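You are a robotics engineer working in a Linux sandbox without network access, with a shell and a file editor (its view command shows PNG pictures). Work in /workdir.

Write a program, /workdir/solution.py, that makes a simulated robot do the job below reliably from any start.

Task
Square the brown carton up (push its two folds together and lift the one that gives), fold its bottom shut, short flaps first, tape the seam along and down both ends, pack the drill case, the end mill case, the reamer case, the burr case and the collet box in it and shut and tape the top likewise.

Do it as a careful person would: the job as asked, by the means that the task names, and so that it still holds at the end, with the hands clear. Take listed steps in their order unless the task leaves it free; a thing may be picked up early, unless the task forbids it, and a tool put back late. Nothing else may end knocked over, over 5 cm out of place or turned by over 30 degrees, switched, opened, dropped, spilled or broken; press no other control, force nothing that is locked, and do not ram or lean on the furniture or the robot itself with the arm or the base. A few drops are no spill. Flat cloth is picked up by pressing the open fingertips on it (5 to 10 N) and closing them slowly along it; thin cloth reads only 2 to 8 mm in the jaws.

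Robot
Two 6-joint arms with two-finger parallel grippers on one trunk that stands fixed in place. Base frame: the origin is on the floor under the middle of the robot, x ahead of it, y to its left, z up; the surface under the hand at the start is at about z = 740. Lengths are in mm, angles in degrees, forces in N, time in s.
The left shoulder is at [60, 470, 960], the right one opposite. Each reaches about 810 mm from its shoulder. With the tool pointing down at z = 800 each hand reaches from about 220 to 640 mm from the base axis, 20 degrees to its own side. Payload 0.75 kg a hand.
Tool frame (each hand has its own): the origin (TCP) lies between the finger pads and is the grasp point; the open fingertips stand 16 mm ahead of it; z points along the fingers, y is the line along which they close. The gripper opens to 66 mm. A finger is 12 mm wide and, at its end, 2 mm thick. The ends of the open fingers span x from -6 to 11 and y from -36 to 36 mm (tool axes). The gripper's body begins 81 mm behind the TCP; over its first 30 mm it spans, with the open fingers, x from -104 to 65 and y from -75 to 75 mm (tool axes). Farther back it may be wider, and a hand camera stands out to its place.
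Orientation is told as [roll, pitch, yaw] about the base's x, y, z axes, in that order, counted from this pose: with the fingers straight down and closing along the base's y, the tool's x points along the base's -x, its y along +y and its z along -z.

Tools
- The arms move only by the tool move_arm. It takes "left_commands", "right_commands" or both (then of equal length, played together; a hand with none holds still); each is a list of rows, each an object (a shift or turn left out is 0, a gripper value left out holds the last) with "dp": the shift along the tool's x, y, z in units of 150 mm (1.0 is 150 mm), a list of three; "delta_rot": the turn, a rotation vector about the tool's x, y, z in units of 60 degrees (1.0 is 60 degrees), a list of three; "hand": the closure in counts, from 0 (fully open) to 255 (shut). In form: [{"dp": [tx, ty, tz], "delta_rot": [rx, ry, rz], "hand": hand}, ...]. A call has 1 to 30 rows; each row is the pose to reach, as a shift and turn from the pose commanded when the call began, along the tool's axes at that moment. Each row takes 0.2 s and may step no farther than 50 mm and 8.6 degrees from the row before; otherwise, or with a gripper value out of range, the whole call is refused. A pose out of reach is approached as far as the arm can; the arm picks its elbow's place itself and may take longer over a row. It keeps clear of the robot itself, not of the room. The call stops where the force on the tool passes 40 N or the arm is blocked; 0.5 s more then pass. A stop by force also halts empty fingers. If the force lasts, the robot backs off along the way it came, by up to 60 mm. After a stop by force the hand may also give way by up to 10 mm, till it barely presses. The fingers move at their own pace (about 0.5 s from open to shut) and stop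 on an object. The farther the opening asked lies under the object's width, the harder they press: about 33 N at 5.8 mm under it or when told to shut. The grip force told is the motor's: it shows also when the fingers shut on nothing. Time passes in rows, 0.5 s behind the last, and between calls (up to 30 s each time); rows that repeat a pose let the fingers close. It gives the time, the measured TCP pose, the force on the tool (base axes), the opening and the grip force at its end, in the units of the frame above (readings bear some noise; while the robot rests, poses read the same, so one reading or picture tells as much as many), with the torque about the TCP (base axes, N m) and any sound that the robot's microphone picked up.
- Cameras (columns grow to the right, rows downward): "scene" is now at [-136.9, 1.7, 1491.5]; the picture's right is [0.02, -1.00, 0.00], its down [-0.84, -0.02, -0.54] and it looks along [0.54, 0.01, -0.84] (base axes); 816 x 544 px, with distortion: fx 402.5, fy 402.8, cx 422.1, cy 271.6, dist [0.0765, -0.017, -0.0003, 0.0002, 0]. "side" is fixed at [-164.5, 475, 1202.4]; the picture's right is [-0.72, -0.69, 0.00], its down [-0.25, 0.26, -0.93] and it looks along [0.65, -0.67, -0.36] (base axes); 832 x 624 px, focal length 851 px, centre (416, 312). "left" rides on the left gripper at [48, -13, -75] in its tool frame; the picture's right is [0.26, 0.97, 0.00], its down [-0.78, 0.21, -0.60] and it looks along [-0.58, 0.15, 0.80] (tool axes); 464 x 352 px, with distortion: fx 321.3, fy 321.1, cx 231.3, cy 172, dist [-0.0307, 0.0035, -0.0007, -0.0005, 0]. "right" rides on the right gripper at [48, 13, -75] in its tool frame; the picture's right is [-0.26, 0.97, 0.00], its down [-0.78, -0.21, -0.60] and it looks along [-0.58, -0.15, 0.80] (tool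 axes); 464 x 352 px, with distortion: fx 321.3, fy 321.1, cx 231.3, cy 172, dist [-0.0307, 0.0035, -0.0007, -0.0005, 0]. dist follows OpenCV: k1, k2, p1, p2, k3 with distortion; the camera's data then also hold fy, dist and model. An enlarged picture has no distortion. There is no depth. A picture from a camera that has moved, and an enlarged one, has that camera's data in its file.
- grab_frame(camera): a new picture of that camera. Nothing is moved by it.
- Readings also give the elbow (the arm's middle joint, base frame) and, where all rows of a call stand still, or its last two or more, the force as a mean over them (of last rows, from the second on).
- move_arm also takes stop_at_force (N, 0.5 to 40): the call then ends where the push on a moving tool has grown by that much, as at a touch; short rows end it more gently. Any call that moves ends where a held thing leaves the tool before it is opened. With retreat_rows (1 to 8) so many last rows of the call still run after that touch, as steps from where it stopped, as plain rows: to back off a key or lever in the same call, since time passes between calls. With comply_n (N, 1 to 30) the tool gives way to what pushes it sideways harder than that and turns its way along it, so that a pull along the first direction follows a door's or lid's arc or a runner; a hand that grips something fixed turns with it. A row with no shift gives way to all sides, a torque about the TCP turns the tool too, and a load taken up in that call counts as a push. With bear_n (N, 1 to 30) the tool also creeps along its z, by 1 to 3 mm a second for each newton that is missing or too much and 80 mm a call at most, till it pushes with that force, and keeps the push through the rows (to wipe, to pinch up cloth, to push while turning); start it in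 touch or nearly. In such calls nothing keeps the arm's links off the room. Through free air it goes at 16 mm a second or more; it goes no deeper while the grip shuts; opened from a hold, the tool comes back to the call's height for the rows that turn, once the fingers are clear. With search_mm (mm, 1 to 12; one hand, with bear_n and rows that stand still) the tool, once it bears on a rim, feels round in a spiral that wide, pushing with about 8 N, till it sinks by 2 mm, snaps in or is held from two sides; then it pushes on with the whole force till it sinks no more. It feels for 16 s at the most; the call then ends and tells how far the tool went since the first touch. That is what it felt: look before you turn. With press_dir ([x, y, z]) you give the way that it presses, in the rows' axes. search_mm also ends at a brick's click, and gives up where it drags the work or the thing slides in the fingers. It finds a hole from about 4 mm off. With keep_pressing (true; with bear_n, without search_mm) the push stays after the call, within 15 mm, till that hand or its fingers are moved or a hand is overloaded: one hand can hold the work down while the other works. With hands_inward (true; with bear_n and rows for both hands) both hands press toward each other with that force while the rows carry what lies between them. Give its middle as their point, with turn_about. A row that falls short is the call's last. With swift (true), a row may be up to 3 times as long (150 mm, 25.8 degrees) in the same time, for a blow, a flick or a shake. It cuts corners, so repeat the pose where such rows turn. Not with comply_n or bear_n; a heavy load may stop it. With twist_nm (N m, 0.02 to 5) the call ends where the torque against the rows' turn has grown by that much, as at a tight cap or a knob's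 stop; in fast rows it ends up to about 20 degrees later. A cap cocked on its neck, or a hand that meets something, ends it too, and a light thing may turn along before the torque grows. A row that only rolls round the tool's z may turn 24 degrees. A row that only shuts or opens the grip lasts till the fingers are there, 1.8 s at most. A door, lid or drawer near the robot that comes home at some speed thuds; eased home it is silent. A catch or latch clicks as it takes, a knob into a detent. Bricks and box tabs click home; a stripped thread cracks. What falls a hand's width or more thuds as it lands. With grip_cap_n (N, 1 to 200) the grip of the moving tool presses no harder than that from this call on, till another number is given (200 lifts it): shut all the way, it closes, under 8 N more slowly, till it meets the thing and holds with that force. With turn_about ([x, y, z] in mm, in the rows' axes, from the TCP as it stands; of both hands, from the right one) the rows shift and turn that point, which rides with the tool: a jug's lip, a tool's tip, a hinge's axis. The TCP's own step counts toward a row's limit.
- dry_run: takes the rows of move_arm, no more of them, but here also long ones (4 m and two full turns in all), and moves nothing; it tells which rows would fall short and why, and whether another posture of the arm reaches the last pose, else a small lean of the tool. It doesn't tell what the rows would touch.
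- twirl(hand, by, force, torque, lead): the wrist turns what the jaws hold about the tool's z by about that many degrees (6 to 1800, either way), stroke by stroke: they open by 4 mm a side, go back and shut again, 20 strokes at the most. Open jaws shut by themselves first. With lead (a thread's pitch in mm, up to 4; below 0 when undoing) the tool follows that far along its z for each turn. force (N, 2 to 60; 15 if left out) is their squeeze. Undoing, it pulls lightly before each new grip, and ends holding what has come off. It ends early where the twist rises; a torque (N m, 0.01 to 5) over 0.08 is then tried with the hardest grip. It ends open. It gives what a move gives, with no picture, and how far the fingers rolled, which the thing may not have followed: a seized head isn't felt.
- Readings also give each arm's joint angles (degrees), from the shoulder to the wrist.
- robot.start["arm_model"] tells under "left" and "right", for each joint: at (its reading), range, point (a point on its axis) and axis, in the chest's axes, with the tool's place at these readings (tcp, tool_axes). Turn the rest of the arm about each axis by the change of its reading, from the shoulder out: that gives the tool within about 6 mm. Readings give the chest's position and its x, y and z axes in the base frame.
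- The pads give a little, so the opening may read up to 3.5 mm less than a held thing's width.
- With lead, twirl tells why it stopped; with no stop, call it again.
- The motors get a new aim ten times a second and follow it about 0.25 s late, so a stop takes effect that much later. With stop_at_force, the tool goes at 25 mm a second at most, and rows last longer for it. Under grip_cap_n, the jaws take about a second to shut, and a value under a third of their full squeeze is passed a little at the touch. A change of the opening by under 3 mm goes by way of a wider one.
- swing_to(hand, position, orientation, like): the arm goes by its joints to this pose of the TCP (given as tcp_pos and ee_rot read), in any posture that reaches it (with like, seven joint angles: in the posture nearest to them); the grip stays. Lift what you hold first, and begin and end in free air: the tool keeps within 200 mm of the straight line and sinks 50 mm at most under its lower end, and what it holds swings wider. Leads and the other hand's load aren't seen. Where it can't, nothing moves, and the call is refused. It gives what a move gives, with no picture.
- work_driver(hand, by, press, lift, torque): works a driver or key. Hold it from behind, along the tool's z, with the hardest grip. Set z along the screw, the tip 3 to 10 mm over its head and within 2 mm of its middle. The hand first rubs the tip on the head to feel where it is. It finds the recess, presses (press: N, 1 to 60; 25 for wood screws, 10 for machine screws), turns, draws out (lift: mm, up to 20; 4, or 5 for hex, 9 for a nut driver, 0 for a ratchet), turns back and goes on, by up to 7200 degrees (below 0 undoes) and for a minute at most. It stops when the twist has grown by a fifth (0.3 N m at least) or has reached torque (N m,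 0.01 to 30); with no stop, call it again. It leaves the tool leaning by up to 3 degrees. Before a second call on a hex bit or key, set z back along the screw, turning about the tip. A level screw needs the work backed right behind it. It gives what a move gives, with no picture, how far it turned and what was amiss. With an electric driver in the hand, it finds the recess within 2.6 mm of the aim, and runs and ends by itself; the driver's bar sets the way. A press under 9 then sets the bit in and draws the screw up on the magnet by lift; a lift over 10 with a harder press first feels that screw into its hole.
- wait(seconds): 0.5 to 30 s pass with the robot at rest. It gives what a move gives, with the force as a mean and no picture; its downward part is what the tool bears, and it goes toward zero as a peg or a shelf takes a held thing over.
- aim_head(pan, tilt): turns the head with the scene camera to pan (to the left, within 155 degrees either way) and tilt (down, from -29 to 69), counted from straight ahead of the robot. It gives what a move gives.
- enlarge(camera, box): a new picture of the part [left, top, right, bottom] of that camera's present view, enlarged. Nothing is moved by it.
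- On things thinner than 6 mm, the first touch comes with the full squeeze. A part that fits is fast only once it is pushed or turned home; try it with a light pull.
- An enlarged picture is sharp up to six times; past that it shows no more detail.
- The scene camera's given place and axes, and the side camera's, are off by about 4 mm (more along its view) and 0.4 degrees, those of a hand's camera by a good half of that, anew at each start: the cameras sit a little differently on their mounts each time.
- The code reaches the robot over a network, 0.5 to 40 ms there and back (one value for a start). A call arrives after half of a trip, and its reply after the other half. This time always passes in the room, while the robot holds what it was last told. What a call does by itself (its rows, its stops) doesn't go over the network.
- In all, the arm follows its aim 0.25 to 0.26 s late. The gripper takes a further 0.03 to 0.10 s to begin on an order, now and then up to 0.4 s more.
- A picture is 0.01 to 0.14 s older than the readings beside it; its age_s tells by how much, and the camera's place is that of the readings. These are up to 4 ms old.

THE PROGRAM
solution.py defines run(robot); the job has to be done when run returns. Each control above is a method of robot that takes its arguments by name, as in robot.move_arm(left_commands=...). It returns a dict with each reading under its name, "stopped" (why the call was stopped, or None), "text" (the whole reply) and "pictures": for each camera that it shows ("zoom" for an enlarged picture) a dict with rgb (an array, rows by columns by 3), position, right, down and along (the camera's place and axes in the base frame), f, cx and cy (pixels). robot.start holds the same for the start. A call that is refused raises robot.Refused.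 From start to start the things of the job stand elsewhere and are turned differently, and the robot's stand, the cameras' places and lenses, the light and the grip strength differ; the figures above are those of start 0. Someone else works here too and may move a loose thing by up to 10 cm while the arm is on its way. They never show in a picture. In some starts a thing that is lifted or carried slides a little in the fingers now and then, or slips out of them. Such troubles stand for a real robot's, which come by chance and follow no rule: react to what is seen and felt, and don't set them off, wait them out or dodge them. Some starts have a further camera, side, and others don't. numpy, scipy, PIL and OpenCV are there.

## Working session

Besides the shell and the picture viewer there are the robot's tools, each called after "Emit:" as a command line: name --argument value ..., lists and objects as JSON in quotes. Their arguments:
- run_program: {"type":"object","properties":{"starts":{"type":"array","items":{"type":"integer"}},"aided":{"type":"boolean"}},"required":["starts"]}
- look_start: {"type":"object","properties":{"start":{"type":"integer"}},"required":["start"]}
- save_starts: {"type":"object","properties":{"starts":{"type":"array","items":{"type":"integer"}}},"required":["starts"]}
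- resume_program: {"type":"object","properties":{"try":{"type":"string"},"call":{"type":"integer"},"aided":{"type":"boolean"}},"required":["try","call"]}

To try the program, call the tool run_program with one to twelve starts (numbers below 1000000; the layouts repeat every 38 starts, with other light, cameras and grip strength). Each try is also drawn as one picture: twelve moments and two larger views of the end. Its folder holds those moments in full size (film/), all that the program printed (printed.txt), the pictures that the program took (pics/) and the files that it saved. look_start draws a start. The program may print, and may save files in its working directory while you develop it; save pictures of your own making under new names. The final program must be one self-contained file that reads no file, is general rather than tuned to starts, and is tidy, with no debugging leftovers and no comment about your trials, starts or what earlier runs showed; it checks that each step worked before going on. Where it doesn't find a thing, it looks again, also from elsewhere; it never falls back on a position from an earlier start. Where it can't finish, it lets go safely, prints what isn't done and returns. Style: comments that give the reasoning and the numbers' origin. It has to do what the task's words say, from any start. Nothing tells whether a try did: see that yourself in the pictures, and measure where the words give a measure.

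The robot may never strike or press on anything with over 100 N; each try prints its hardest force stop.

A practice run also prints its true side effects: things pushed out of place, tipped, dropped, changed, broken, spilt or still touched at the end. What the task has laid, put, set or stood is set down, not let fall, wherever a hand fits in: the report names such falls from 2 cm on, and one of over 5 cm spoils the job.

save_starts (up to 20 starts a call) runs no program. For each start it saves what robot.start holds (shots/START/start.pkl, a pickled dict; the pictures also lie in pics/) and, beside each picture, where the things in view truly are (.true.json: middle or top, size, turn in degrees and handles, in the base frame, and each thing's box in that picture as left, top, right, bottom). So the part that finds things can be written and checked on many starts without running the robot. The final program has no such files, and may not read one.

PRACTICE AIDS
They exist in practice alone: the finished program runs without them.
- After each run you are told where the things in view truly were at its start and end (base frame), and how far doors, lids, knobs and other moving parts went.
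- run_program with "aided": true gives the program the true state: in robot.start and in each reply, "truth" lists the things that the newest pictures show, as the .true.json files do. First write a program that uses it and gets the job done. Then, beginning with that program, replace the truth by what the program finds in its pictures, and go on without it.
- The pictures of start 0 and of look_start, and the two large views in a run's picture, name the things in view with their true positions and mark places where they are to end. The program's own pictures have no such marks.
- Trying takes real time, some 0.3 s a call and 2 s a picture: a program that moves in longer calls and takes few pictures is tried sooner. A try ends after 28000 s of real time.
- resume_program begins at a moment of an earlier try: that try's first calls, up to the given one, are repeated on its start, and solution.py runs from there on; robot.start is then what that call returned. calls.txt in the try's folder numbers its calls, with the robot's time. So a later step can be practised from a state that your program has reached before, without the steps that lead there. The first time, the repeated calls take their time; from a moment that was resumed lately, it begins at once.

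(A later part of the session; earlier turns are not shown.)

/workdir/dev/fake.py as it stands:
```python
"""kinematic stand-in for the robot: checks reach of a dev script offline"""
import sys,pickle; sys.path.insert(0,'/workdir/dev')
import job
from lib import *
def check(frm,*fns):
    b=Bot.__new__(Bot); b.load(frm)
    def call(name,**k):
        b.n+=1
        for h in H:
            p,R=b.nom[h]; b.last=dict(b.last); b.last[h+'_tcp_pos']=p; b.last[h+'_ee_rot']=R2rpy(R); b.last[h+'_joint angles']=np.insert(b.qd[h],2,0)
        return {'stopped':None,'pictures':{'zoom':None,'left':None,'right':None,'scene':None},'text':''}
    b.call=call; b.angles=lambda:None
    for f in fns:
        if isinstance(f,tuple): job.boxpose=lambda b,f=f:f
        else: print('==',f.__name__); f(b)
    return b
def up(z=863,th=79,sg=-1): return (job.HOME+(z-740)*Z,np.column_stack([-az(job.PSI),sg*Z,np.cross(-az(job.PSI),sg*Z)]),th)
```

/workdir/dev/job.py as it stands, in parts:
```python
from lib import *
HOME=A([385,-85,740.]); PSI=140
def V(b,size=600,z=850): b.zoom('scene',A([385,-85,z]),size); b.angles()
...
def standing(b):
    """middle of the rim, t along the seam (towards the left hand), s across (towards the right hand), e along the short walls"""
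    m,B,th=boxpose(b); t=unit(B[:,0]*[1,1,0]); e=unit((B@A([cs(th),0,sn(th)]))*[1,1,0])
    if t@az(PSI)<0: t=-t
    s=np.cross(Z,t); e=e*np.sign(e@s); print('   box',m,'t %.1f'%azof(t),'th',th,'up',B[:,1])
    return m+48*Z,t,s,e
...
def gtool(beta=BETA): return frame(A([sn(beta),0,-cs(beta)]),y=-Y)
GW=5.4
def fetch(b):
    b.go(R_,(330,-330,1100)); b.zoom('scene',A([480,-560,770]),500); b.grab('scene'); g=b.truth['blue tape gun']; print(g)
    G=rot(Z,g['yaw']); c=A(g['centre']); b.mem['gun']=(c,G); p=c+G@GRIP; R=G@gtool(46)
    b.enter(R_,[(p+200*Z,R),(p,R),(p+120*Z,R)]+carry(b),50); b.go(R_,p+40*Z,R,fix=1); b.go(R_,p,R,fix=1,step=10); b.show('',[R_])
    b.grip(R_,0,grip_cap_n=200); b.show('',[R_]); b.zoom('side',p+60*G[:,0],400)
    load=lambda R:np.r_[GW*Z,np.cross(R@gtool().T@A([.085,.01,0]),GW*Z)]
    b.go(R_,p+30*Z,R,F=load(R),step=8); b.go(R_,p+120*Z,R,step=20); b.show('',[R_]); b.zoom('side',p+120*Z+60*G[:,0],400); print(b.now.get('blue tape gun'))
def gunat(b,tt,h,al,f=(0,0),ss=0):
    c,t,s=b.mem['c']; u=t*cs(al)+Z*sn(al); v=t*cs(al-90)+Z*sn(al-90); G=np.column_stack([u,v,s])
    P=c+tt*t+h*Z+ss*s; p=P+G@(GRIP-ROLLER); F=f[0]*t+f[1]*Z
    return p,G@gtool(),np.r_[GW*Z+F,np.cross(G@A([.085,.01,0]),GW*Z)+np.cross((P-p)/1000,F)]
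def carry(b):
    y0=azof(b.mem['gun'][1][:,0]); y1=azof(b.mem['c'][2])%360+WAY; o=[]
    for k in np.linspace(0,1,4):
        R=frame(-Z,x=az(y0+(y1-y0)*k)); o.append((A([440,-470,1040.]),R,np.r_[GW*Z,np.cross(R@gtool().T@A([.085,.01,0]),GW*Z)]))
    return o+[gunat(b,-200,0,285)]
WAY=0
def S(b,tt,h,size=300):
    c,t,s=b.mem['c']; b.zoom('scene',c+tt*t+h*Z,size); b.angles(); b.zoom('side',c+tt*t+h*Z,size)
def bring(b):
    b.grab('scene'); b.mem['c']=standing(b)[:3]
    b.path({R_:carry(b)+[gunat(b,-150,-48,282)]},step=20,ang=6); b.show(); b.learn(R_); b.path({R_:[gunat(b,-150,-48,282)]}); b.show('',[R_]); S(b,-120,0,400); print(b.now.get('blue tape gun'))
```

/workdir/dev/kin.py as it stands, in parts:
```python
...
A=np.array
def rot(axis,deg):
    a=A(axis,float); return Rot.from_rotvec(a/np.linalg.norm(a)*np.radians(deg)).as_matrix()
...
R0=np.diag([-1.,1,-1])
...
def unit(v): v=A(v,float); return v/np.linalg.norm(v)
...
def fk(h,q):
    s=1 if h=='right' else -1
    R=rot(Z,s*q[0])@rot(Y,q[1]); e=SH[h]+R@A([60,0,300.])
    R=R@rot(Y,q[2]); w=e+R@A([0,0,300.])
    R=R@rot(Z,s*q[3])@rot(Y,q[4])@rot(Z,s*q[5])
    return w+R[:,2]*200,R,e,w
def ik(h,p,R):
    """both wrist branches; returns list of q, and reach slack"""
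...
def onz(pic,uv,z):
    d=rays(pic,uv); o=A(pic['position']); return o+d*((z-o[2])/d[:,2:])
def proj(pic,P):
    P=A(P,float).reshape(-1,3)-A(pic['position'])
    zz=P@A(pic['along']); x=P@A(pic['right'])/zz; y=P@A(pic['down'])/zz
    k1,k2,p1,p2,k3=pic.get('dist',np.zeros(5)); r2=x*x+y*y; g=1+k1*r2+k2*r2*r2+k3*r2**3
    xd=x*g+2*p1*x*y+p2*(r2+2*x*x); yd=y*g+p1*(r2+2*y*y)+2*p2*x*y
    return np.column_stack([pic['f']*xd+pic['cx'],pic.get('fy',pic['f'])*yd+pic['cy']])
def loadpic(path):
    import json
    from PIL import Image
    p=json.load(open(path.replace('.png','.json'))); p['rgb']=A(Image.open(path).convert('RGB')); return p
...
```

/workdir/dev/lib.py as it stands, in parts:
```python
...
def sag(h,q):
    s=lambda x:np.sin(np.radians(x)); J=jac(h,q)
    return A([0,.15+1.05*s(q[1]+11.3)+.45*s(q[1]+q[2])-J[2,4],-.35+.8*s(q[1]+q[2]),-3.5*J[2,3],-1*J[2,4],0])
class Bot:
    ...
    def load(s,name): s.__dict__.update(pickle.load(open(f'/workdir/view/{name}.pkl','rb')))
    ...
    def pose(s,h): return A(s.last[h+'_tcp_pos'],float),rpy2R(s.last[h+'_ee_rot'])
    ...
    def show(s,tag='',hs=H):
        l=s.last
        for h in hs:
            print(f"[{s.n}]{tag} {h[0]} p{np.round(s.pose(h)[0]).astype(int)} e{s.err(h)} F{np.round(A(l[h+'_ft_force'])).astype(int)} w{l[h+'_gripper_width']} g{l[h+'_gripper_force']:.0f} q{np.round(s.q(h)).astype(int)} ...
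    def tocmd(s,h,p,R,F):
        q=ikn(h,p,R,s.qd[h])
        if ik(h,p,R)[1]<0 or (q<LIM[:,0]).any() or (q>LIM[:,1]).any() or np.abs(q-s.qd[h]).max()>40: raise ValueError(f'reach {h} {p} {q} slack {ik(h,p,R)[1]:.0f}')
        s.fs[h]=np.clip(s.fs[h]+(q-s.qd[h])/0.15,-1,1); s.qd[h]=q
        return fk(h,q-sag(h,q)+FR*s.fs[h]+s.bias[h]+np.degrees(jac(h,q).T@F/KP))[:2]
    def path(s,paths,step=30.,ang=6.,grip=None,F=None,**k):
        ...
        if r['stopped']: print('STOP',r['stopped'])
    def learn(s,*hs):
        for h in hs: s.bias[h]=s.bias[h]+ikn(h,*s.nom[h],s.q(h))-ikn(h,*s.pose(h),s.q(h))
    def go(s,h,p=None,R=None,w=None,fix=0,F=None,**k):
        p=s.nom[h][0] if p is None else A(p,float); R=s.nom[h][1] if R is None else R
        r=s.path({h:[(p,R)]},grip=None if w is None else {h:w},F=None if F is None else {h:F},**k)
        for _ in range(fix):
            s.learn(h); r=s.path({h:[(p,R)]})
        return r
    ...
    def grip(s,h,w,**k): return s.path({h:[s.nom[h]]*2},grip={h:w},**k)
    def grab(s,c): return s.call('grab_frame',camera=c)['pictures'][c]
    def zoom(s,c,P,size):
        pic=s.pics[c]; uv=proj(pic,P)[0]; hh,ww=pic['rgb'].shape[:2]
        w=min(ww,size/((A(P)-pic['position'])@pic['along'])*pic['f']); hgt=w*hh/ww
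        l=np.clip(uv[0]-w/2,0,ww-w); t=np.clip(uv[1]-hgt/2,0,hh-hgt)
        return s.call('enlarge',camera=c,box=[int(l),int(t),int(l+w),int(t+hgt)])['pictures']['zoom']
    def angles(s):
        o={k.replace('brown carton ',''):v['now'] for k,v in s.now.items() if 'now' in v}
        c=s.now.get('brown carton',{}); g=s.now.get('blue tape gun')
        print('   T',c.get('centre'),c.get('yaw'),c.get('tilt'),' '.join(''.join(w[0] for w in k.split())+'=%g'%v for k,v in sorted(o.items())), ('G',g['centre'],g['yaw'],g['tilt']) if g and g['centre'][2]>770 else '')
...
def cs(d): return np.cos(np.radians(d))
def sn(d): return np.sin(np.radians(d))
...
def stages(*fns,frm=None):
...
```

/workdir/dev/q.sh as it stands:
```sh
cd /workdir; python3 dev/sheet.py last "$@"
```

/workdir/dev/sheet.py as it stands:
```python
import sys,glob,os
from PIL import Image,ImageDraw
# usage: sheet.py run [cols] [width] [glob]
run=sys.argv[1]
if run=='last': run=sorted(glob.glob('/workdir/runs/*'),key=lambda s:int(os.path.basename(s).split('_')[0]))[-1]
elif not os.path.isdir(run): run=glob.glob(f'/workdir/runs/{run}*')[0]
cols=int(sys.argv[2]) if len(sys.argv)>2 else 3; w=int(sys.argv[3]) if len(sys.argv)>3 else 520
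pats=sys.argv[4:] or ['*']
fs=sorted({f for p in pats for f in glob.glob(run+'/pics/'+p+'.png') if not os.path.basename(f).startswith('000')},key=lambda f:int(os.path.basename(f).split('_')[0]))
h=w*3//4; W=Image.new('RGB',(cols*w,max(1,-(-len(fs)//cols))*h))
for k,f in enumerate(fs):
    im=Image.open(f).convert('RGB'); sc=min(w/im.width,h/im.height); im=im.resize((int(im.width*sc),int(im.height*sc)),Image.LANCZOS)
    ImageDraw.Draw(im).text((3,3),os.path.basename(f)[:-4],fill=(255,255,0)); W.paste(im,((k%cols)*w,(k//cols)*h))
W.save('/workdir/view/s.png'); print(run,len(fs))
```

View /workdir/view/s.png

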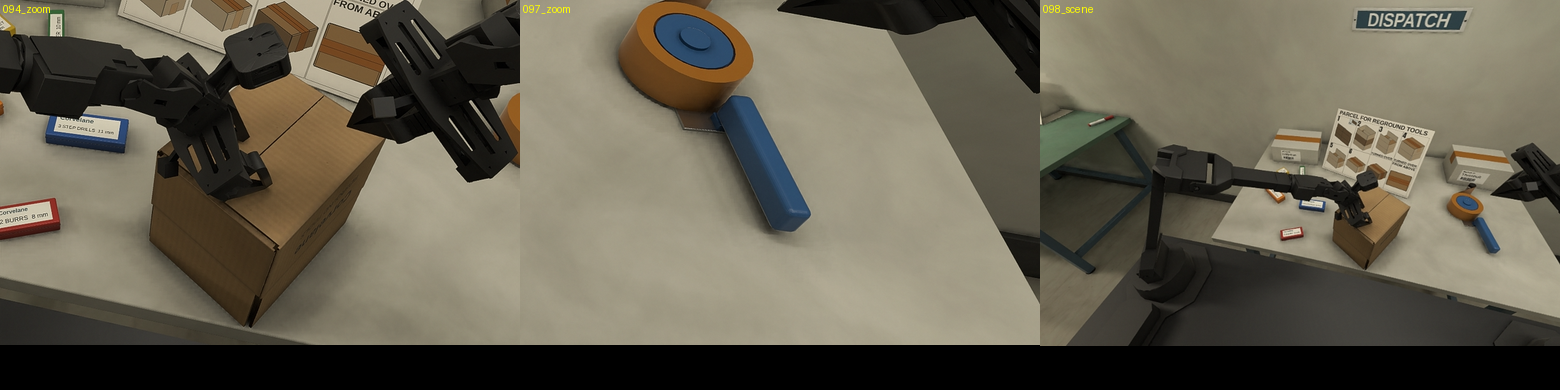

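```bash
cd /workdir; cat > dev/col.py <<'E'
import sys; sys.path.insert(0,'/workdir/dev')
from kin import *
import json,cv2
rows={}
for s in range(38):
    p=loadpic(f'/workdir/shots/{s}/pics/000_scene.png'); T={t['name']:t for t in json.load(open(f'/workdir/shots/{s}/pics/000_scene.true.json'))['things']}
    im=p['rgb'].astype(float)
    def at(P):
        uv=np.round(proj(p,P)).astype(int); ok=(uv[:,0]>=0)&(uv[:,0]<im.shape[1])&(uv[:,1]>=0)&(uv[:,1]<im.shape[0]); return im[uv[ok,1],uv[ok,0]]
    g=np.mgrid[280:600:8,-600:200:8].reshape(2,-1).T; c=at(np.c_[g,np.full(len(g),740)]); c=c[c.sum(1)>np.percentile(c.sum(1),60)]; white=np.median(c,0)
    rows.setdefault('table',[]).append(white)
    for n,t in T.items():
        if n.endswith(('case','box')):
            R=rot(Z,t['yaw']); a,b_,h=A(t['size'])/2; P=[A(t['centre'])+R@A([x*(a-4),y*(b_-2.5),h]) for x in np.linspace(-1,1,9) for y in(-1,1)]
            c=at(P)/white; sat=c.max(1)/c.min(1).clip(.01); c=c[sat>=np.median(sat)]
            if len(c): rows.setdefault(n,[]).append(np.median(c,0))
        if n=='brown carton':
            R=rot(Z,t['yaw']); c=at([A(t['centre'])+R@A([x,y,8]) for x in range(-80,230,10) for y in range(-100,100,10)])/white; rows.setdefault(n,[]).append(np.median(c,0))
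        if n=='blue tape gun':
            R=rot(Z,t['yaw']); rows.setdefault('handle',[]).append(np.median(at([A(t['centre'])+R@A([x,-17.5,18]) for x in range(-140,-40,5)])/white,0))
            rows.setdefault('roll',[]).append(np.median(at([A(t['centre'])+R@A([41.5+47*np.cos(x),7+47*np.sin(x),25]) for x in range(20)])/white,0))
    print(s,p['rgb'].shape[:2],round(p['f']),np.round(p['position']),white,sorted(set(n.split()[-2] for n in T if 'carton' not in n)) if 0 else '') if s%6==0 else 0
np.set_printoptions(precision=2,suppress=True)
for n,v in rows.items(): v=A(v); print(n,len(v),np.median(v,0),np.percentile(v,10,axis=0),np.percentile(v,90,axis=0), v.min(0) if n=='table' else '', v.max(0) if n=='table' else '')
E
python3 dev/col.py
```

```text
0 (544, 816) 402 [-137.    2. 1492.] [160. 157. 141.] 
6 (544, 816) 416 [-141.  -16. 1489.] [192. 181. 159.] 
12 (544, 816) 379 [-136.  -24. 1498.] [199. 192. 163.] 
18 (544, 816) 351 [-140.   11. 1489.] [173. 170. 154.] 
24 (544, 816) 328 [-126.   -8. 1507.] [163. 158. 142.] 
30 (544, 816) 351 [-129.  -21. 1505.] [165. 164. 154.] 
36 (544, 816) 378 [-132.  -28. 1504.] [168. 169. 152.] 
table 38 [173.5 171.  154. ] [160. 155. 135.] [196.9 193.3 175.8] [149. 148. 132.] [233. 236. 214.]
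brown carton 35 [0.81 0.66 0.5 ] [0.77 0.62 0.47] [0.84 0.7  0.52]  
drill case 38 [0.35 0.47 0.77] [0.25 0.36 0.56] [0.94 1.02 1.2 ]  
end mill case 38 [0.9  0.63 0.37] [0.8  0.49 0.24] [1.   0.76 0.72]  
reamer case 38 [0.49 0.63 0.51] [0.26 0.43 0.3 ] [0.99 1.06 1.05]  
burr case 38 [0.69 0.33 0.3 ] [0.5  0.19 0.16] [0.89 0.78 0.79]  
collet box 38 [0.92 0.79 0.34] [0.66 0.53 0.13] [1.04 0.93 0.69]  
handle 4 [0.34 0.52 0.8 ] [0.32 0.49 0.74] [0.81 0.91 1.07]  
roll 4 [0.9  0.62 0.38] [0.79 0.59 0.35] [0.95 0.66 0.43]  
```

```bash
cd /workdir; cat > dev/vis.py <<'E'
from kin import *
import cv2
from scipy.ndimage import map_coordinates
from scipy.optimize import minimize
HUES={'blue':(-.42,-.45),'orange':(.45,.62),'green':(-.5,.37),'red':(1.0,.1),'yellow':(.2,1.2),'card':(.21,.28)}
def tints(pic):
    """log colour ratios (R/G, G/B) and brightness, relative to the table top"""
    im=cv2.GaussianBlur(pic['rgb'].astype(np.float32),(0,0),.7)+4; lg=np.log(im)
    c=np.dstack([lg[...,0]-lg[...,1],lg[...,1]-lg[...,2]]); v=im.max(2)
    s=c[::3,::3].reshape(-1,2); vv=v[::3,::3].ravel(); m=A([.02,.1])
    for r in (.2,.1,.06):
        k=(np.linalg.norm(s-m,axis=1)<r)&(vv>.6*np.percentile(vv,95))
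        if k.sum()>50: m=np.median(s[k],0)
    return c-m,v/(np.median(vv[k]) if k.sum()>50 else 170)
def evidence(tv,*names):
    c,v=tv; sat=np.linalg.norm(c,axis=2); best=np.zeros(v.shape,np.float32)
    for n in names:
        h=A(HUES[n]); s=np.linalg.norm(h); off=np.degrees(np.arccos(np.clip(c@h/s/(sat+1e-6),-1,1)))
        best=np.maximum(best,np.clip(sat/s*2.5-.75,0,1)*np.clip((28-off)/10,0,1))
    return (2*best-1)*np.clip((v-.2)/.1,0,1)
def hull(uv): return cv2.convexHull(uv.astype(np.float32))[:,0].astype(float)
def inside(C,poly):
    """sum of the evidence within a polygon, from its running sum along the rows"""
    q=np.roll(poly,-1,0); n=np.maximum(1,np.abs(q-poly).max(1)/1.5).astype(int).clip(1,400); i=np.repeat(np.arange(len(n)),n)
    k=((np.arange(n.sum())-np.repeat(np.cumsum(n)-n,n)+.5)/n[i])[:,None]; P=poly[i]*(1-k)+q[i]*k
    ok=(P[:,1]>-.5)&(P[:,1]<C.shape[0]-.5)
    return (map_coordinates(C,[P[:,1],P[:,0]-.5],order=1,mode='nearest')*((q-poly)[i,1]/n[i])*ok).sum()
def area(poly): return cv2.contourArea(poly.astype(np.float32))
def block(c,size): return A(c)+A([[x,y,z] for x in(-.5,.5) for y in(-.5,.5) for z in(-.5,.5)])*size
def drum(c,r,h,n=24): return A(c)+A([[r*np.cos(a),r*np.sin(a),z] for a in np.arange(n)*2*np.pi/n for z in(-h/2,h/2)])
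def fit(score,x0,step,n=2):
    for k in range(n):
        r=minimize(lambda x:-score(x),x0,method='Nelder-Mead',options=dict(initial_simplex=np.vstack([x0,x0+np.diag(step)/(1+2*k)]),xatol=.1,fatol=1e9,maxfev=120*len(x0))); x0=r.x
    return x0,-r.fun
def place(P,x,z): return P@rot(Z,x[2]).T+A([x[0],x[1],z])
GUN=[(block((-91,-17.5,0),(122,20,34)),('blue',)),(drum((41.5,7,0),55,50),('orange','blue')),(drum((41.5,7,25),37,1),('blue',))]
def findgun(pic):
    tv=tints(pic); E=[evidence(tv,*n) for _,n in GUN]; C=[np.cumsum(e,1) for e in E]
    polys=lambda x:[hull(proj(pic,place(P,x,769))) for P,_ in GUN]
    score=lambda x:sum(inside(c,p) for c,p in zip(C,polys(x)))
    n,lab,st,cen=cv2.connectedComponentsWithStats((E[0]>0).astype(np.uint8)); cand=[]
    for i in range(1,n):
        if st[i,4]>30:
            P=onz(pic,cen[i],794)[0]
            cand+=[A([*(P-rot(Z,y)@A([41.5,7,0]))[:2],y]) for y in range(-180,180,10)]
    x,s=fit(score,max(cand,key=score),A([5,5,4.]))
    return x,s/sum(map(area,polys(x))),polys(x)
E
cat > dev/tg.py <<'E'
import sys; sys.path.insert(0,'/workdir/dev')
from vis import *
import json,time
for s in range(38):
    p=loadpic(f'/workdir/shots/{s}/pics/000_scene.png'); T={t['name']:t for t in json.load(open(f'/workdir/shots/{s}/pics/000_scene.true.json'))['things']}
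    t0=time.time(); x,q,P=findgun(p); g=T.get('blue tape gun'); print(s,np.round(x),round(q,2),g and (g['centre'],g['yaw']),round(time.time()-t0,1),end=' | ' if s%3<2 else '\n')
E
python3 dev/tg.py
```

```text
0 [ 501. -608.    8.] 0.69 None 0.7 | 1 [ 461. -511.   26.] 0.63 ([466.0, -519.0, 769.0], 26.0) 0.3 | 2 [ 497. -442.   -3.] 0.67 None 0.5
3 [ 496. -410.   11.] 0.7 None 0.4 | 4 [ 421. -659.   37.] 0.65 None 0.5 | 5 [ 407. -586.   10.] 0.69 None 0.4
6 [ 396. -532.   25.] 0.62 None 0.3 | 7 [ 533. -536.   25.] 0.66 ([534.0, -526.0, 769.0], 25.0) 0.4 | 8 [ 434. -632.   30.] 0.63 None 0.4
9 [ 428. -722.   10.] 0.66 None 0.6 | 10 [ 470. -542.   -9.] 0.62 None 0.5 | 11 [ 442. -540.   -0.] 0.63 None 0.4
12 [ 518. -671.   11.] 0.64 None 0.3 | 13 [ 447. -519.   30.] 0.63 None 0.5 | 14 [ 440. -635.   10.] 0.62 None 0.4
15 [ 382. -639.    6.] 0.66 ([385.0, -641.0, 769.0], 7.0) 0.3 | 16 [ 453. -569.   -2.] 0.6 None 0.4 | 17 [ 474. -589.   22.] 0.66 None 0.6
18 [ 397. -522.   22.] 0.65 None 0.5 | 19 [ 442. -577.   11.] 0.65 None 0.4 | 20 [ 439. -510.   14.] 0.64 None 0.5
21 [ 506. -521.   -4.] 0.6 None 0.7 | 22 [ 445. -477.  -17.] 0.65 None 0.4 | 23 [ 528. -656.   -6.] 0.58 None 0.9
24 [ 517. -497.    8.] 0.63 None 1.2 | 25 [ 475. -706.    4.] 0.65 None 0.8 | 26 [ 439. -546.   14.] 0.66 None 1.0
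27 [ 429. -581.   11.] 0.71 None 0.8 | 28 [ 396. -741.   12.] 0.59 None 0.5 | 29 [ 538. -598.   26.] 0.62 None 0.5
30 [ 468. -584.   -0.] 0.64 None 0.7 | 31 [ 404. -690.   11.] 0.66 None 0.9 | 32 [ 539. -605.   23.] 0.66 None 0.6
33 [ 488. -519.   18.] 0.7 None 0.6 | 34 [ 564. -476.    6.] 0.7 None 0.8 | 35 [ 491. -571.   32.] 0.58 None 0.6
36 [ 455. -642.    7.] 0.59 ([455.0, -646.0, 769.0], 8.0) 0.6 | 37 [ 540. -655.   28.] 0.66 None 0.6 | 
```

```bash
cd /workdir; python3 - <<'E'
s=open('dev/job.py').read()
s=s.replace("from lib import *","from lib import *\nfrom vis import *")
s=s.replace("b.go(R_,(330,-330,1100)); b.zoom('scene',A([480,-560,770]),500); b.grab('scene'); g=b.truth['blue tape gun']; print(g)\n    G=rot(Z,g['yaw']); c=A(g['centre']);",
"b.go(R_,(330,-330,1100)); x,q,_=findgun(b.zoom('scene',A([520,-560,770]),750)); print(x,q)\n    G=rot(Z,x[2]); c=A([x[0],x[1],769]);")
open('dev/job.py','w').write(s)
E
```

```text
(no output)
```

Emit:
resume_program --try "029_start34" --call 72 --aided true

```text
start 34: the program ran to its end; ended at 147 s after 13 calls; force stops 0; side effects: pk carton back bottom is still touched; pk carton front bottom is still touched; pk gun is still touched; picture: runs/031_start34/film.png
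truly, at the start (base frame, mm): brown carton middle [416.0, -64.0, 742.0], turned -77.0 degrees; drill case middle [472.0, 144.0, 751.0], turned -87.0 degrees; brown carton inside top [375.0, -74.0, 818.0], turned -77.0 degrees; end mill case middle [502.0, 323.0, 752.0], turned -127.0 degrees; reamer case middle [638.0, 231.0, 753.0], turned 14.0 degrees; burr case middle [320.0, 191.0, 750.0], turned -66.0 degrees; collet box middle [614.0, 320.0, 764.0], turned -37.0 degrees; brown carton left bottom flap middle [330.0, -58.0, 748.0], turned to 0.0 degrees (shut 90.0, open 0.0); brown carton front bottom flap middle [332.0, -84.0, 742.0], turned to 0.0 degrees (shut 90.0, open 0.0); brown carton back bottom flap middle [366.0, -230.0, 751.0], turned to 0.0 degrees (shut 90.0, open 0.0); brown carton left wall middle [411.0, -40.0, 748.0], turned to 2.0 degrees (shut 90.0, open 0.0); brown carton back wall middle [450.0, -210.0, 751.0], turned to 178.0 degrees (shut 90.0, open 0.0); brown carton left top flap middle [491.0, -21.0, 748.0], turned to 0.0 degrees (shut 90.0, open 0.0); brown carton front top flap middle [500.0, -45.0, 742.0], turned to 0.0 degrees (shut 90.0, open 0.0); brown carton back top flap middle [534.0, -191.0, 751.0], turned to 0.0 degrees (shut 90.0, open 0.0)
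truly, at the end (base frame, mm): brown carton middle [330.0, -143.0, 864.0], turned -34.0 degrees; drill case middle [472.0, 144.0, 751.0], turned -87.0 degrees; brown carton inside top [372.0, -80.0, 906.0], turned -34.0 degrees; end mill case middle [502.0, 323.0, 752.0], turned -127.0 degrees; reamer case middle [638.0, 231.0, 753.0], turned 14.0 degrees; burr case middle [320.0, 191.0, 750.0], turned -66.0 degrees; collet box middle [614.0, 320.0, 764.0], turned -37.0 degrees; brown carton left bottom flap middle [320.0, -45.0, 908.0], turned to 90.5 degrees (shut 90.0, open 0.0); brown carton front bottom flap middle [351.0, -112.0, 912.0], turned to 89.4 degrees (shut 90.0, open 0.0); brown carton back bottom flap middle [396.0, -49.0, 912.0], turned to 90.3 degrees (shut 90.0, open 0.0); blue tape gun middle [552.0, -475.0, 881.0], turned 8.0 degrees; brown carton left wall middle [289.0, -23.0, 864.0], turned to 89.0 degrees (shut 90.0, open 0.0); brown carton right bottom flap middle [427.0, -116.0, 908.0], turned to 90.3 degrees (shut 90.0, open 0.0); brown carton back wall middle [418.0, -17.0, 864.0], turned to 91.0 degrees (shut 90.0, open 0.0); brown carton left top flap middle [289.0, -23.0, 781.0], turned to 0.0 degrees (shut 90.0, open 0.0); brown carton back top flap middle [417.0, -18.0, 778.0], turned to 1.3 degrees (shut 90.0, open 0.0)
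truly, parts that move: brown carton left bottom flap turns from 90 (shut) to 0 (open) degrees: 0 at the start, 0 to 90.5 on the way, 90.5 at the end; brown carton front bottom flap turns from 90 (shut) to 0 (open) degrees: 0 at the start, 0 to 89.4 on the way, 89.4 at the end; brown carton back bottom flap turns from 90 (shut) to 0 (open) degrees: 0 at the start, 0 to 90.3 on the way, 90.3 at the end; brown carton left wall turns from 90 (shut) to 0 (open) degrees: 2 at the start, 2 to 89 on the way, 89 at the end; brown carton back wall turns from 90 (shut) to 0 (open) degrees: 178 at the start, 91 to 178 on the way, 91 at the end; brown carton left top flap turns from 90 (shut) to 0 (open) degrees: 0 at the start, 0 to 0 on the way, 0 at the end; brown carton front top flap turns from 90 (shut) to 0 (open) degrees: 0 at the start, 0 to 0.7 on the way, 0.5 at the end; brown carton back top flap turns from 90 (shut) to 0 (open) degrees: 0 at the start, 0 to 1.3 on the way, 1.3 at the end
```

```bash
cd /workdir; cat view/log.txt; sh dev/q.sh 3 520 '09[5-9]*' '1*'
```

```text
== fetch
[ 563.1 -475.6    6. ] 0.8143478037414595
[79] r p[ 519 -498  771] e[ 4.2 -0.1  2.8] F[1 1 3] w50.6 g0 q[ -8  31 127 157  26  11] 
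[80] r p[ 519 -496  770] e[3.7 2.2 2.3] F[0 1 4] w22.1 g27 q[ -8  31 127 156  26  12] 
[83] r p[ 516 -495  885] e[ 1.   3.7 -2.7] F[ 2 -2 -7] w21.8 g27 q[ -8  10 127 102  11  68] 
{'name': 'blue tape gun', 'centre': [552.0, -475.0, 881.0], 'size': [307.0, 125.0, 58.0], 'yaw': 7.0, 'tilt': 5, 'foot_top_z': [838.0, 924.0], 'handles': [[462.0, -504.0, 889.0]]}
SAVED fetch at call 84
== bring
   box [373.7 -80.1 863.9] t 146.0 th 89.0 up [-0.  0. -1.]
Traceback (most recent call last):
  File "/workdir/dev/lib.py", line 169, in run
    for fn in fns: print('==',fn.__name__); fn(b); b.save(fn.__name__)
                                            ~~^^^
  File "/workdir/dev/job.py", line 130, in bring
    b.path({R_:carry(b)+[gunat(b,-150,-48,282)]},step=20,ang=6); b.show(); b.learn(R_); b.path({R_:[gunat(b,-150,-48,282)]}); b.show('',[R_]); S(b,-120,0,400); print(b.now.get('blue tape gun'))
    ~~~~~~^^^^^^^^^^^^^^^^^^^^^^^^^^^^^^^^^^^^^^^^^^^^^^^^^^^^^
  File "/workdir/dev/lib.py", line 55, in path
    rows[h]+=[s.tocmd(h,cur[h][0]+(p-cur[h][0])*j/m,cur[h][1]@Rot.from_rotvec(rv*j/m).as_matrix(),cf[h]+(nf[h]-cf[h])*j/m) for j in range(1,m+1)]
              ~~~~~~~^^^^^^^^^^^^^^^^^^^^^^^^^^^^^^^^^^^^^^^^^^^^^^^^^^^^^^^^^^^^^^^^^^^^^^^^^^^^^^^^^^^^^^^^^^^^^^^^^^^^^
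  File "/workdir/dev/lib.py", line 41, in tocmd
    if ik(h,p,R)[1]<0 or (q<LIM[:,0]).any() or (q>LIM[:,1]).any() or np.abs(q-s.qd[h]).max()>40: raise ValueError(f'reach {h} {p} {q} slack {ik(h,p,R)[1]:.0f}')
                                                                                                 ^^^^^^^^^^^^^^^^^^^^^^^^^^^^^^^^^^^^^^^^^^^^^^^^^^^^^^^^^^^^^^^
ValueError: reach right [ 506.9 -495.1  904.9] [ -7.    6.1 124.6  43.3  12.4 127.5] slack 273
/workdir/runs/031_start34 5
```

View /workdir/view/s.png

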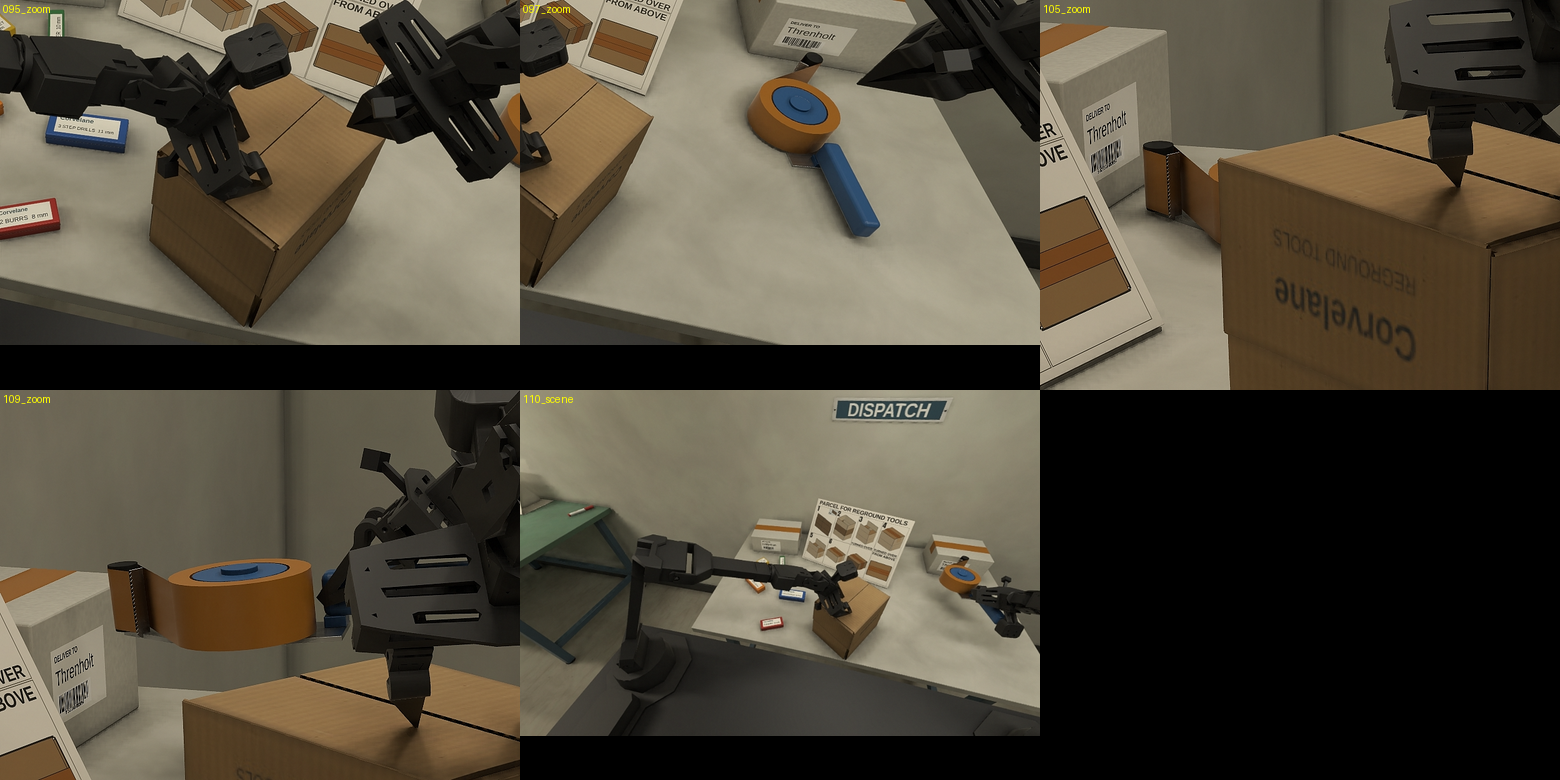

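```bash
cd /workdir; python3 - <<'E'
s=open('dev/lib.py').read()
s=s.replace("        return fk(h,q-sag(h,q)","        wt,com=s.mem.get('load'+h,(0,0*Z)); F=F+np.r_[wt*Z,np.cross(R@com/1000,wt*Z)]\n        return fk(h,q-sag(h,q)")
s=s.replace("    def learn(s,*hs):","""    def glide(s,h,*qs,dq=7.,**k):
        q=s.qd[h]; ws=[]
        for g in qs:
            n=int(np.abs(g-q).max()/dq)+1; ws+=[fk(h,q+(g-q)*j/n)[:2]+(0*Z,) for j in range(1,n+1)]; q=g
        return s.path({h:ws},step=35,ang=7.5,**k)
    def learn(s,*hs):""")
open('dev/lib.py','w').write(s)
s=open('dev/job.py').read()
s=s[:s.index("def fetch(b)")]+'''def fetch(b):
    b.go(R_,(330,-330,1100)); x,q,_=findgun(b.zoom('scene',A([520,-560,770]),750)); print(x,q)
    G=rot(Z,x[2]); c=A([x[0],x[1],769]); p=c+G@GRIP; R=G@gtool(46); b.mem['gun']=(p,R)
    q=max(ik(R_,p+40*Z,R)[0],key=lambda q:q[4]); b.glide(R_,q-[0,20,0,0,0,0],q,grip={R_:50})
    b.go(R_,p+40*Z,R,fix=1); b.go(R_,p,R,fix=1,step=10); b.show('',[R_])
    b.grip(R_,0,grip_cap_n=200); b.show('',[R_])
    b.mem['load'+R_]=(GW,gtool().T@A([80,10,0.])); b.go(R_,p+40*Z,R,step=8); b.mem['qgun']=q
    b.glide(R_,q-[0,20,0,0,0,0]); b.show('',[R_])
def gunat(b,tt,h,al,f=(0,0),ss=0):
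    c,t,s=b.mem['c']; u=t*cs(al)+Z*sn(al); v=t*cs(al-90)+Z*sn(al-90); G=np.column_stack([u,v,s])
    P=c+tt*t+h*Z+ss*s; p=P+G@(GRIP-ROLLER); F=f[0]*t+f[1]*Z
    return p,G@gtool(),np.r_[F,np.cross((P-p)/1000,F)]
def carry(b):
    qg=b.mem['qgun']; q1=ik(R_,A([440,-470,1050.]),R0)[0][0]; q1[5]=np.clip(qg[3]+qg[5],-170,170)
    q3=ik(R_,*gunat(b,-200,0,285)[:2])[0][0]; q2=q1.copy(); q2[5]=q3[5]; return [q1,q2,q3]
def S(b,tt,h,size=300):
    c,t,s=b.mem['c']; b.zoom('scene',c+tt*t+h*Z,size); b.angles(); b.zoom('side',c+tt*t+h*Z,size)
def bring(b):
    b.grab('scene'); b.mem['c']=standing(b)[:3]; print(carry(b),b.qd[R_])
    b.glide(R_,*carry(b)); b.path({R_:[gunat(b,-150,-48,282)]},step=20,ang=6); b.show(); b.learn(R_); b.path({R_:[gunat(b,-150,-48,282)]}); b.show('',[R_]); S(b,-120,0,400); print(b.now.get('blue tape gun'))
    p,R,_=gunat(b,-150,-48,282); print('centre should be',p-R@gtool().T@GRIP)
'''
open('dev/job.py','w').write(s)
E
cd dev; python3 -c "
from fake import *
job.findgun=lambda p:([563,-475,6],1,0)
b=check('longs',up(),job.fetch,job.bring)" 2>&1 | tail -12 | cut -c1-250
```

```text
[563, -475, 6] 1
[80] r p[ 515 -498  768] e[0. 0. 0.] F[ 1  1 -3] w0.0 g4 q[ -8  31 128 157  26  12] 
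[81] r p[ 515 -498  768] e[0. 0. 0.] F[ 1  1 -3] w0.0 g4 q[ -8  31 128 157  26  12] 
[83] r p[ 539 -501  973] e[0. 0. 0.] F[ 1  1 -3] w0.0 g4 q[ -8   3 129 149  20  19] 
== bring
   box [385. -85. 863.] t 140.0 th 79 up [-0. -0. -1.]
[array([  0. ,   3.9,  87.2,   0. ,  89. , 168.8]), array([  0. ,   3.9,  87.2,   0. ,  89. , -37.2]), array([  9.4,  29.2,  52.6,  36. ,  75.5, -37.2])] [ -7.8   3.3 128.6 149.4  19.7  19.4]
[88] l p[344 -50 926] e[0. 0. 0.] F[ 2 -6 10] w59.8 g0 q[ 60  26  90  10  22 -13] 
[88] r p[ 556 -227 1043] e[0. 0. 0.] F[ 1  1 -3] w0.0 g4 q[ 16  19  76  35  59 -41] 
[89] r p[ 556 -227 1043] e[0. 0. 0.] F[ 1  1 -3] w0.0 g4 q[ 16  19  76  35  59 -41] 
None
centre should be [ 560.3 -232.1  990.9]
```

Emit:
resume_program --try "029_start34" --call 72 --aided true

```text
start 34: the program ran to its end; ended at 167 s after 19 calls; force stops 0; side effects: pk carton back bottom is still touched; pk carton front bottom is still touched; pk gun is still touched; picture: runs/032_start34/film.png
truly, at the start (base frame, mm): brown carton middle [416.0, -64.0, 742.0], turned -77.0 degrees; drill case middle [472.0, 144.0, 751.0], turned -87.0 degrees; brown carton inside top [375.0, -74.0, 818.0], turned -77.0 degrees; end mill case middle [502.0, 323.0, 752.0], turned -127.0 degrees; reamer case middle [638.0, 231.0, 753.0], turned 14.0 degrees; burr case middle [320.0, 191.0, 750.0], turned -66.0 degrees; collet box middle [614.0, 320.0, 764.0], turned -37.0 degrees; brown carton left bottom flap middle [330.0, -58.0, 748.0], turned to 0.0 degrees (shut 90.0, open 0.0); brown carton front bottom flap middle [332.0, -84.0, 742.0], turned to 0.0 degrees (shut 90.0, open 0.0); brown carton back bottom flap middle [366.0, -230.0, 751.0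], turned to 0.0 degrees (shut 90.0, open 0.0); brown carton left wall middle [411.0, -40.0, 748.0], turned to 2.0 degrees (shut 90.0, open 0.0); brown carton back wall middle [450.0, -210.0, 751.0], turned to 178.0 degrees (shut 90.0, open 0.0); brown carton left top flap middle [491.0, -21.0, 748.0], turned to 0.0 degrees (shut 90.0, open 0.0); brown carton front top flap middle [500.0, -45.0, 742.0], turned to 0.0 degrees (shut 90.0, open 0.0); brown carton back top flap middle [534.0, -191.0, 751.0], turned to 0.0 degrees (shut 90.0, open 0.0)
truly, at the end (base frame, mm): brown carton middle [330.0, -143.0, 864.0], turned -34.0 degrees; drill case middle [472.0, 144.0, 751.0], turned -87.0 degrees; brown carton inside top [373.0, -80.0, 906.0], turned -34.0 degrees; end mill case middle [502.0, 323.0, 752.0], turned -127.0 degrees; reamer case middle [638.0, 231.0, 753.0], turned 14.0 degrees; burr case middle [320.0, 191.0, 750.0], turned -66.0 degrees; collet box middle [614.0, 320.0, 764.0], turned -37.0 degrees; brown carton left bottom flap middle [321.0, -45.0, 908.0], turned to 90.5 degrees (shut 90.0, open 0.0); brown carton front bottom flap middle [351.0, -111.0, 912.0], turned to 89.4 degrees (shut 90.0, open 0.0); brown carton back bottom flap middle [396.0, -49.0, 912.0], turned to 90.3 degrees (shut 90.0, open 0.0); blue tape gun middle [568.0, -207.0, 1008.0], turned 131.0 degrees; brown carton left wall middle [289.0, -23.0, 864.0], turned to 89.0 degrees (shut 90.0, open 0.0); brown carton right bottom flap middle [427.0, -115.0, 908.0], turned to 90.3 degrees (shut 90.0, open 0.0); brown carton back wall middle [418.0, -17.0, 864.0], turned to 91.0 degrees (shut 90.0, open 0.0); brown carton left top flap middle [289.0, -23.0, 781.0], turned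 to 0.0 degrees (shut 90.0, open 0.0); brown carton back top flap middle [417.0, -18.0, 778.0], turned to 1.5 degrees (shut 90.0, open 0.0)
truly, parts that move: brown carton left bottom flap turns from 90 (shut) to 0 (open) degrees: 0 at the start, 0 to 90.5 on the way, 90.5 at the end; brown carton front bottom flap turns from 90 (shut) to 0 (open) degrees: 0 at the start, 0 to 89.4 on the way, 89.4 at the end; brown carton back bottom flap turns from 90 (shut) to 0 (open) degrees: 0 at the start, 0 to 90.3 on the way, 90.3 at the end; brown carton left wall turns from 90 (shut) to 0 (open) degrees: 2 at the start, 2 to 89 on the way, 89 at the end; brown carton back wall turns from 90 (shut) to 0 (open) degrees: 178 at the start, 91 to 178 on the way, 91 at the end; brown carton left top flap turns from 90 (shut) to 0 (open) degrees: 0 at the start, 0 to 0 on the way, 0 at the end; brown carton front top flap turns from 90 (shut) to 0 (open) degrees: 0 at the start, 0 to 0.7 on the way, 0.5 at the end; brown carton back top flap turns from 90 (shut) to 0 (open) degrees: 0 at the start, 0 to 1.5 on the way, 1.5 at the end
```

```bash
cd /workdir; cat view/log.txt; sh dev/q.sh 3 520 '1*'
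```

```text
== fetch
[ 563.1 -475.6    6. ] 0.8143478037414595
[80] r p[ 517 -499  769] e[ 2.2 -1.1  0.8] F[0 0 3] w50.6 g0 q[ -8  31 127 157  26  12] 
[81] r p[ 518 -498  768] e[ 2.9 -0.1  0.5] F[-1  1  3] w22.0 g27 q[ -8  31 127 157  26  11] 
[83] r p[ 541 -500  970] e[ 1.2  1.9 -3. ] F[ 1  0 -7] w21.8 g28 q[ -8   4 128 149  20  19] 
SAVED fetch at call 83
== bring
   box [373.7 -80.1 863.9] t 146.0 th 89.0 up [-0.  0. -1.]
[array([  0. ,   3.9,  87.2,   0. ,  89. , 168.7]), array([  0. ,   3.9,  87.2,   0. ,  89. , -36.8]), array([ 11.6,  36.8,  39.3,  36.6,  82.3, -36.8])] [ -7.9   3.3 128.6 149.1  19.7  19.6]
[88] l p[337 -54 929] e[-7.  -3.7  3. ] F[ 0 -2 10] w60.0 g0 q[ 61  26  90  11  21 -15] 
[88] r p[ 557 -198 1039] e[-1.3  5.4 -5.6] F[11  4 -3] w21.8 g28 q[ 18  25  69  36  64 -44] 
[89] r p[ 558 -203 1046] e[-0.4  0.9  1.3] F[11  3 -3] w21.8 g27 q[ 17  24  70  36  63 -44] 
   T [330.0, -143.0, 864.0] -34.0 90 bbf=90.3 bw=91 fbf=89.4 lbf=90.5 ltf=0 lw=89 rbf=90.3 rw=89 ('G', [568.0, -207.0, 1008.0], 131.0, 94)
{'name': 'blue tape gun', 'centre': [568.0, -207.0, 1008.0], 'size': [307.0, 125.0, 58.0], 'yaw': 131.0, 'tilt': 93, 'foot_top_z': [843.0, 1173.0], 'handles': [[567.0, -213.0, 1103.0]]}
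centre should be [ 563.3 -208.2  991.8]
SAVED bring at call 91
/workdir/runs/032_start34 3
```

View /workdir/view/s.png

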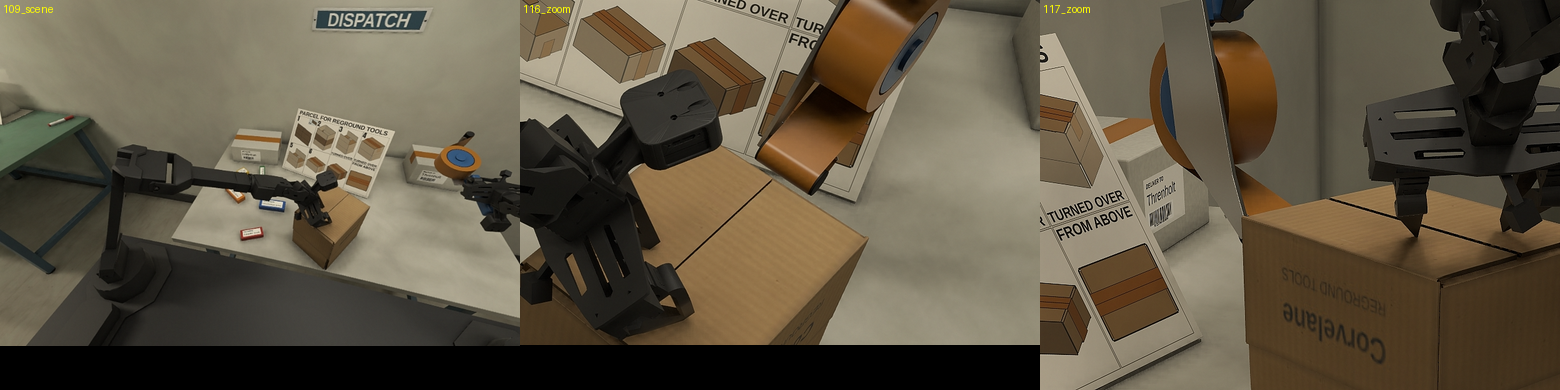

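```bash
cd /workdir; python3 - <<'E'
s=open('dev/job.py').read()
s=s.replace("""    P=c+tt*t+h*Z+ss*s; p=P+G@(GRIP-ROLLER); F=f[0]*t+f[1]*Z
    return p,G@gtool(),np.r_[F,np.cross((P-p)/1000,F)]""","""    P=c+tt*t+h*Z+ss*s; gp,gR=b.mem.get('grip',(GRIP,gtool())); p=P+G@(gp-ROLLER); F=f[0]*t+f[1]*Z
    return p,G@gR,np.r_[F,np.cross((P-p)/1000,F)]""")
s+='''
def truegun(b):
    g=b.now['blue tape gun']; p,R=b.pose(R_); gp,gR=b.mem.get('grip',(GRIP,gtool())); G=R@gR.T; C=A(g['centre'])
    a=unit(G@A([-93,-17.5,0])); d=unit(A(g['handles'][0])-C); G=Rot.from_rotvec(np.cross(a,d)).as_matrix()@G
    return C,G
def rol(b):
    c,t,s=b.mem['c']; p,R=b.pose(R_); gp,gR=b.mem['grip']; G=R@gR.T; F=lambda P:A([(P-c)@t,(P-c)@s,(P-c)[2]])
    f=A(b.last['right_ft_force']); o=f"   roller read {F(p+G@(ROLLER-gp))} F {A([f@t,f@s,f[2]])} w {b.last['right_gripper_width']}"
    if 'blue tape gun' in b.now: C,G=truegun(b); o+=f" true {F(C+G@ROLLER)} al {np.degrees(np.arctan2(G[2,0],G[:,0]@t))%360:.0f}"
    print(o)
def T(b,*ws,step=6,size=260):
    b.path({R_:[gunat(b,*w) for w in ws]},step=step,ang=3); print('  ->',ws[-1]); c,t,s=b.mem['c']; b.zoom('scene',c+ws[-1][0]*t+ws[-1][1]*Z,size); b.angles(); rol(b)
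def tape1(b):
    C,G=truegun(b); p,R=b.pose(R_); b.mem['grip']=(G.T@(p-C),G.T@R); print(b.mem['grip'])
    T(b,(-135,-50,282)); T(b,(-116,-50,282),(-116,-50,282,(3,0)))
    T(b,(-116,-20,282,(3,1)))
    T(b,(-116,0,282,(3,1)),(-112,10,282,(2,-1)),(-103,14,280,(1,-4)))
    T(b,(-70,14,278,(1,-6))); T(b,(-25,14,276,(1,-6))); S(b,-60,0)
'''
open('dev/job.py','w').write(s)
E
cat > solution.py <<'E'
import sys; sys.path.insert(0,'/workdir/dev')
from job import *
run=stages(tape1,frm='bring')
E
```

```text
(no output)
```

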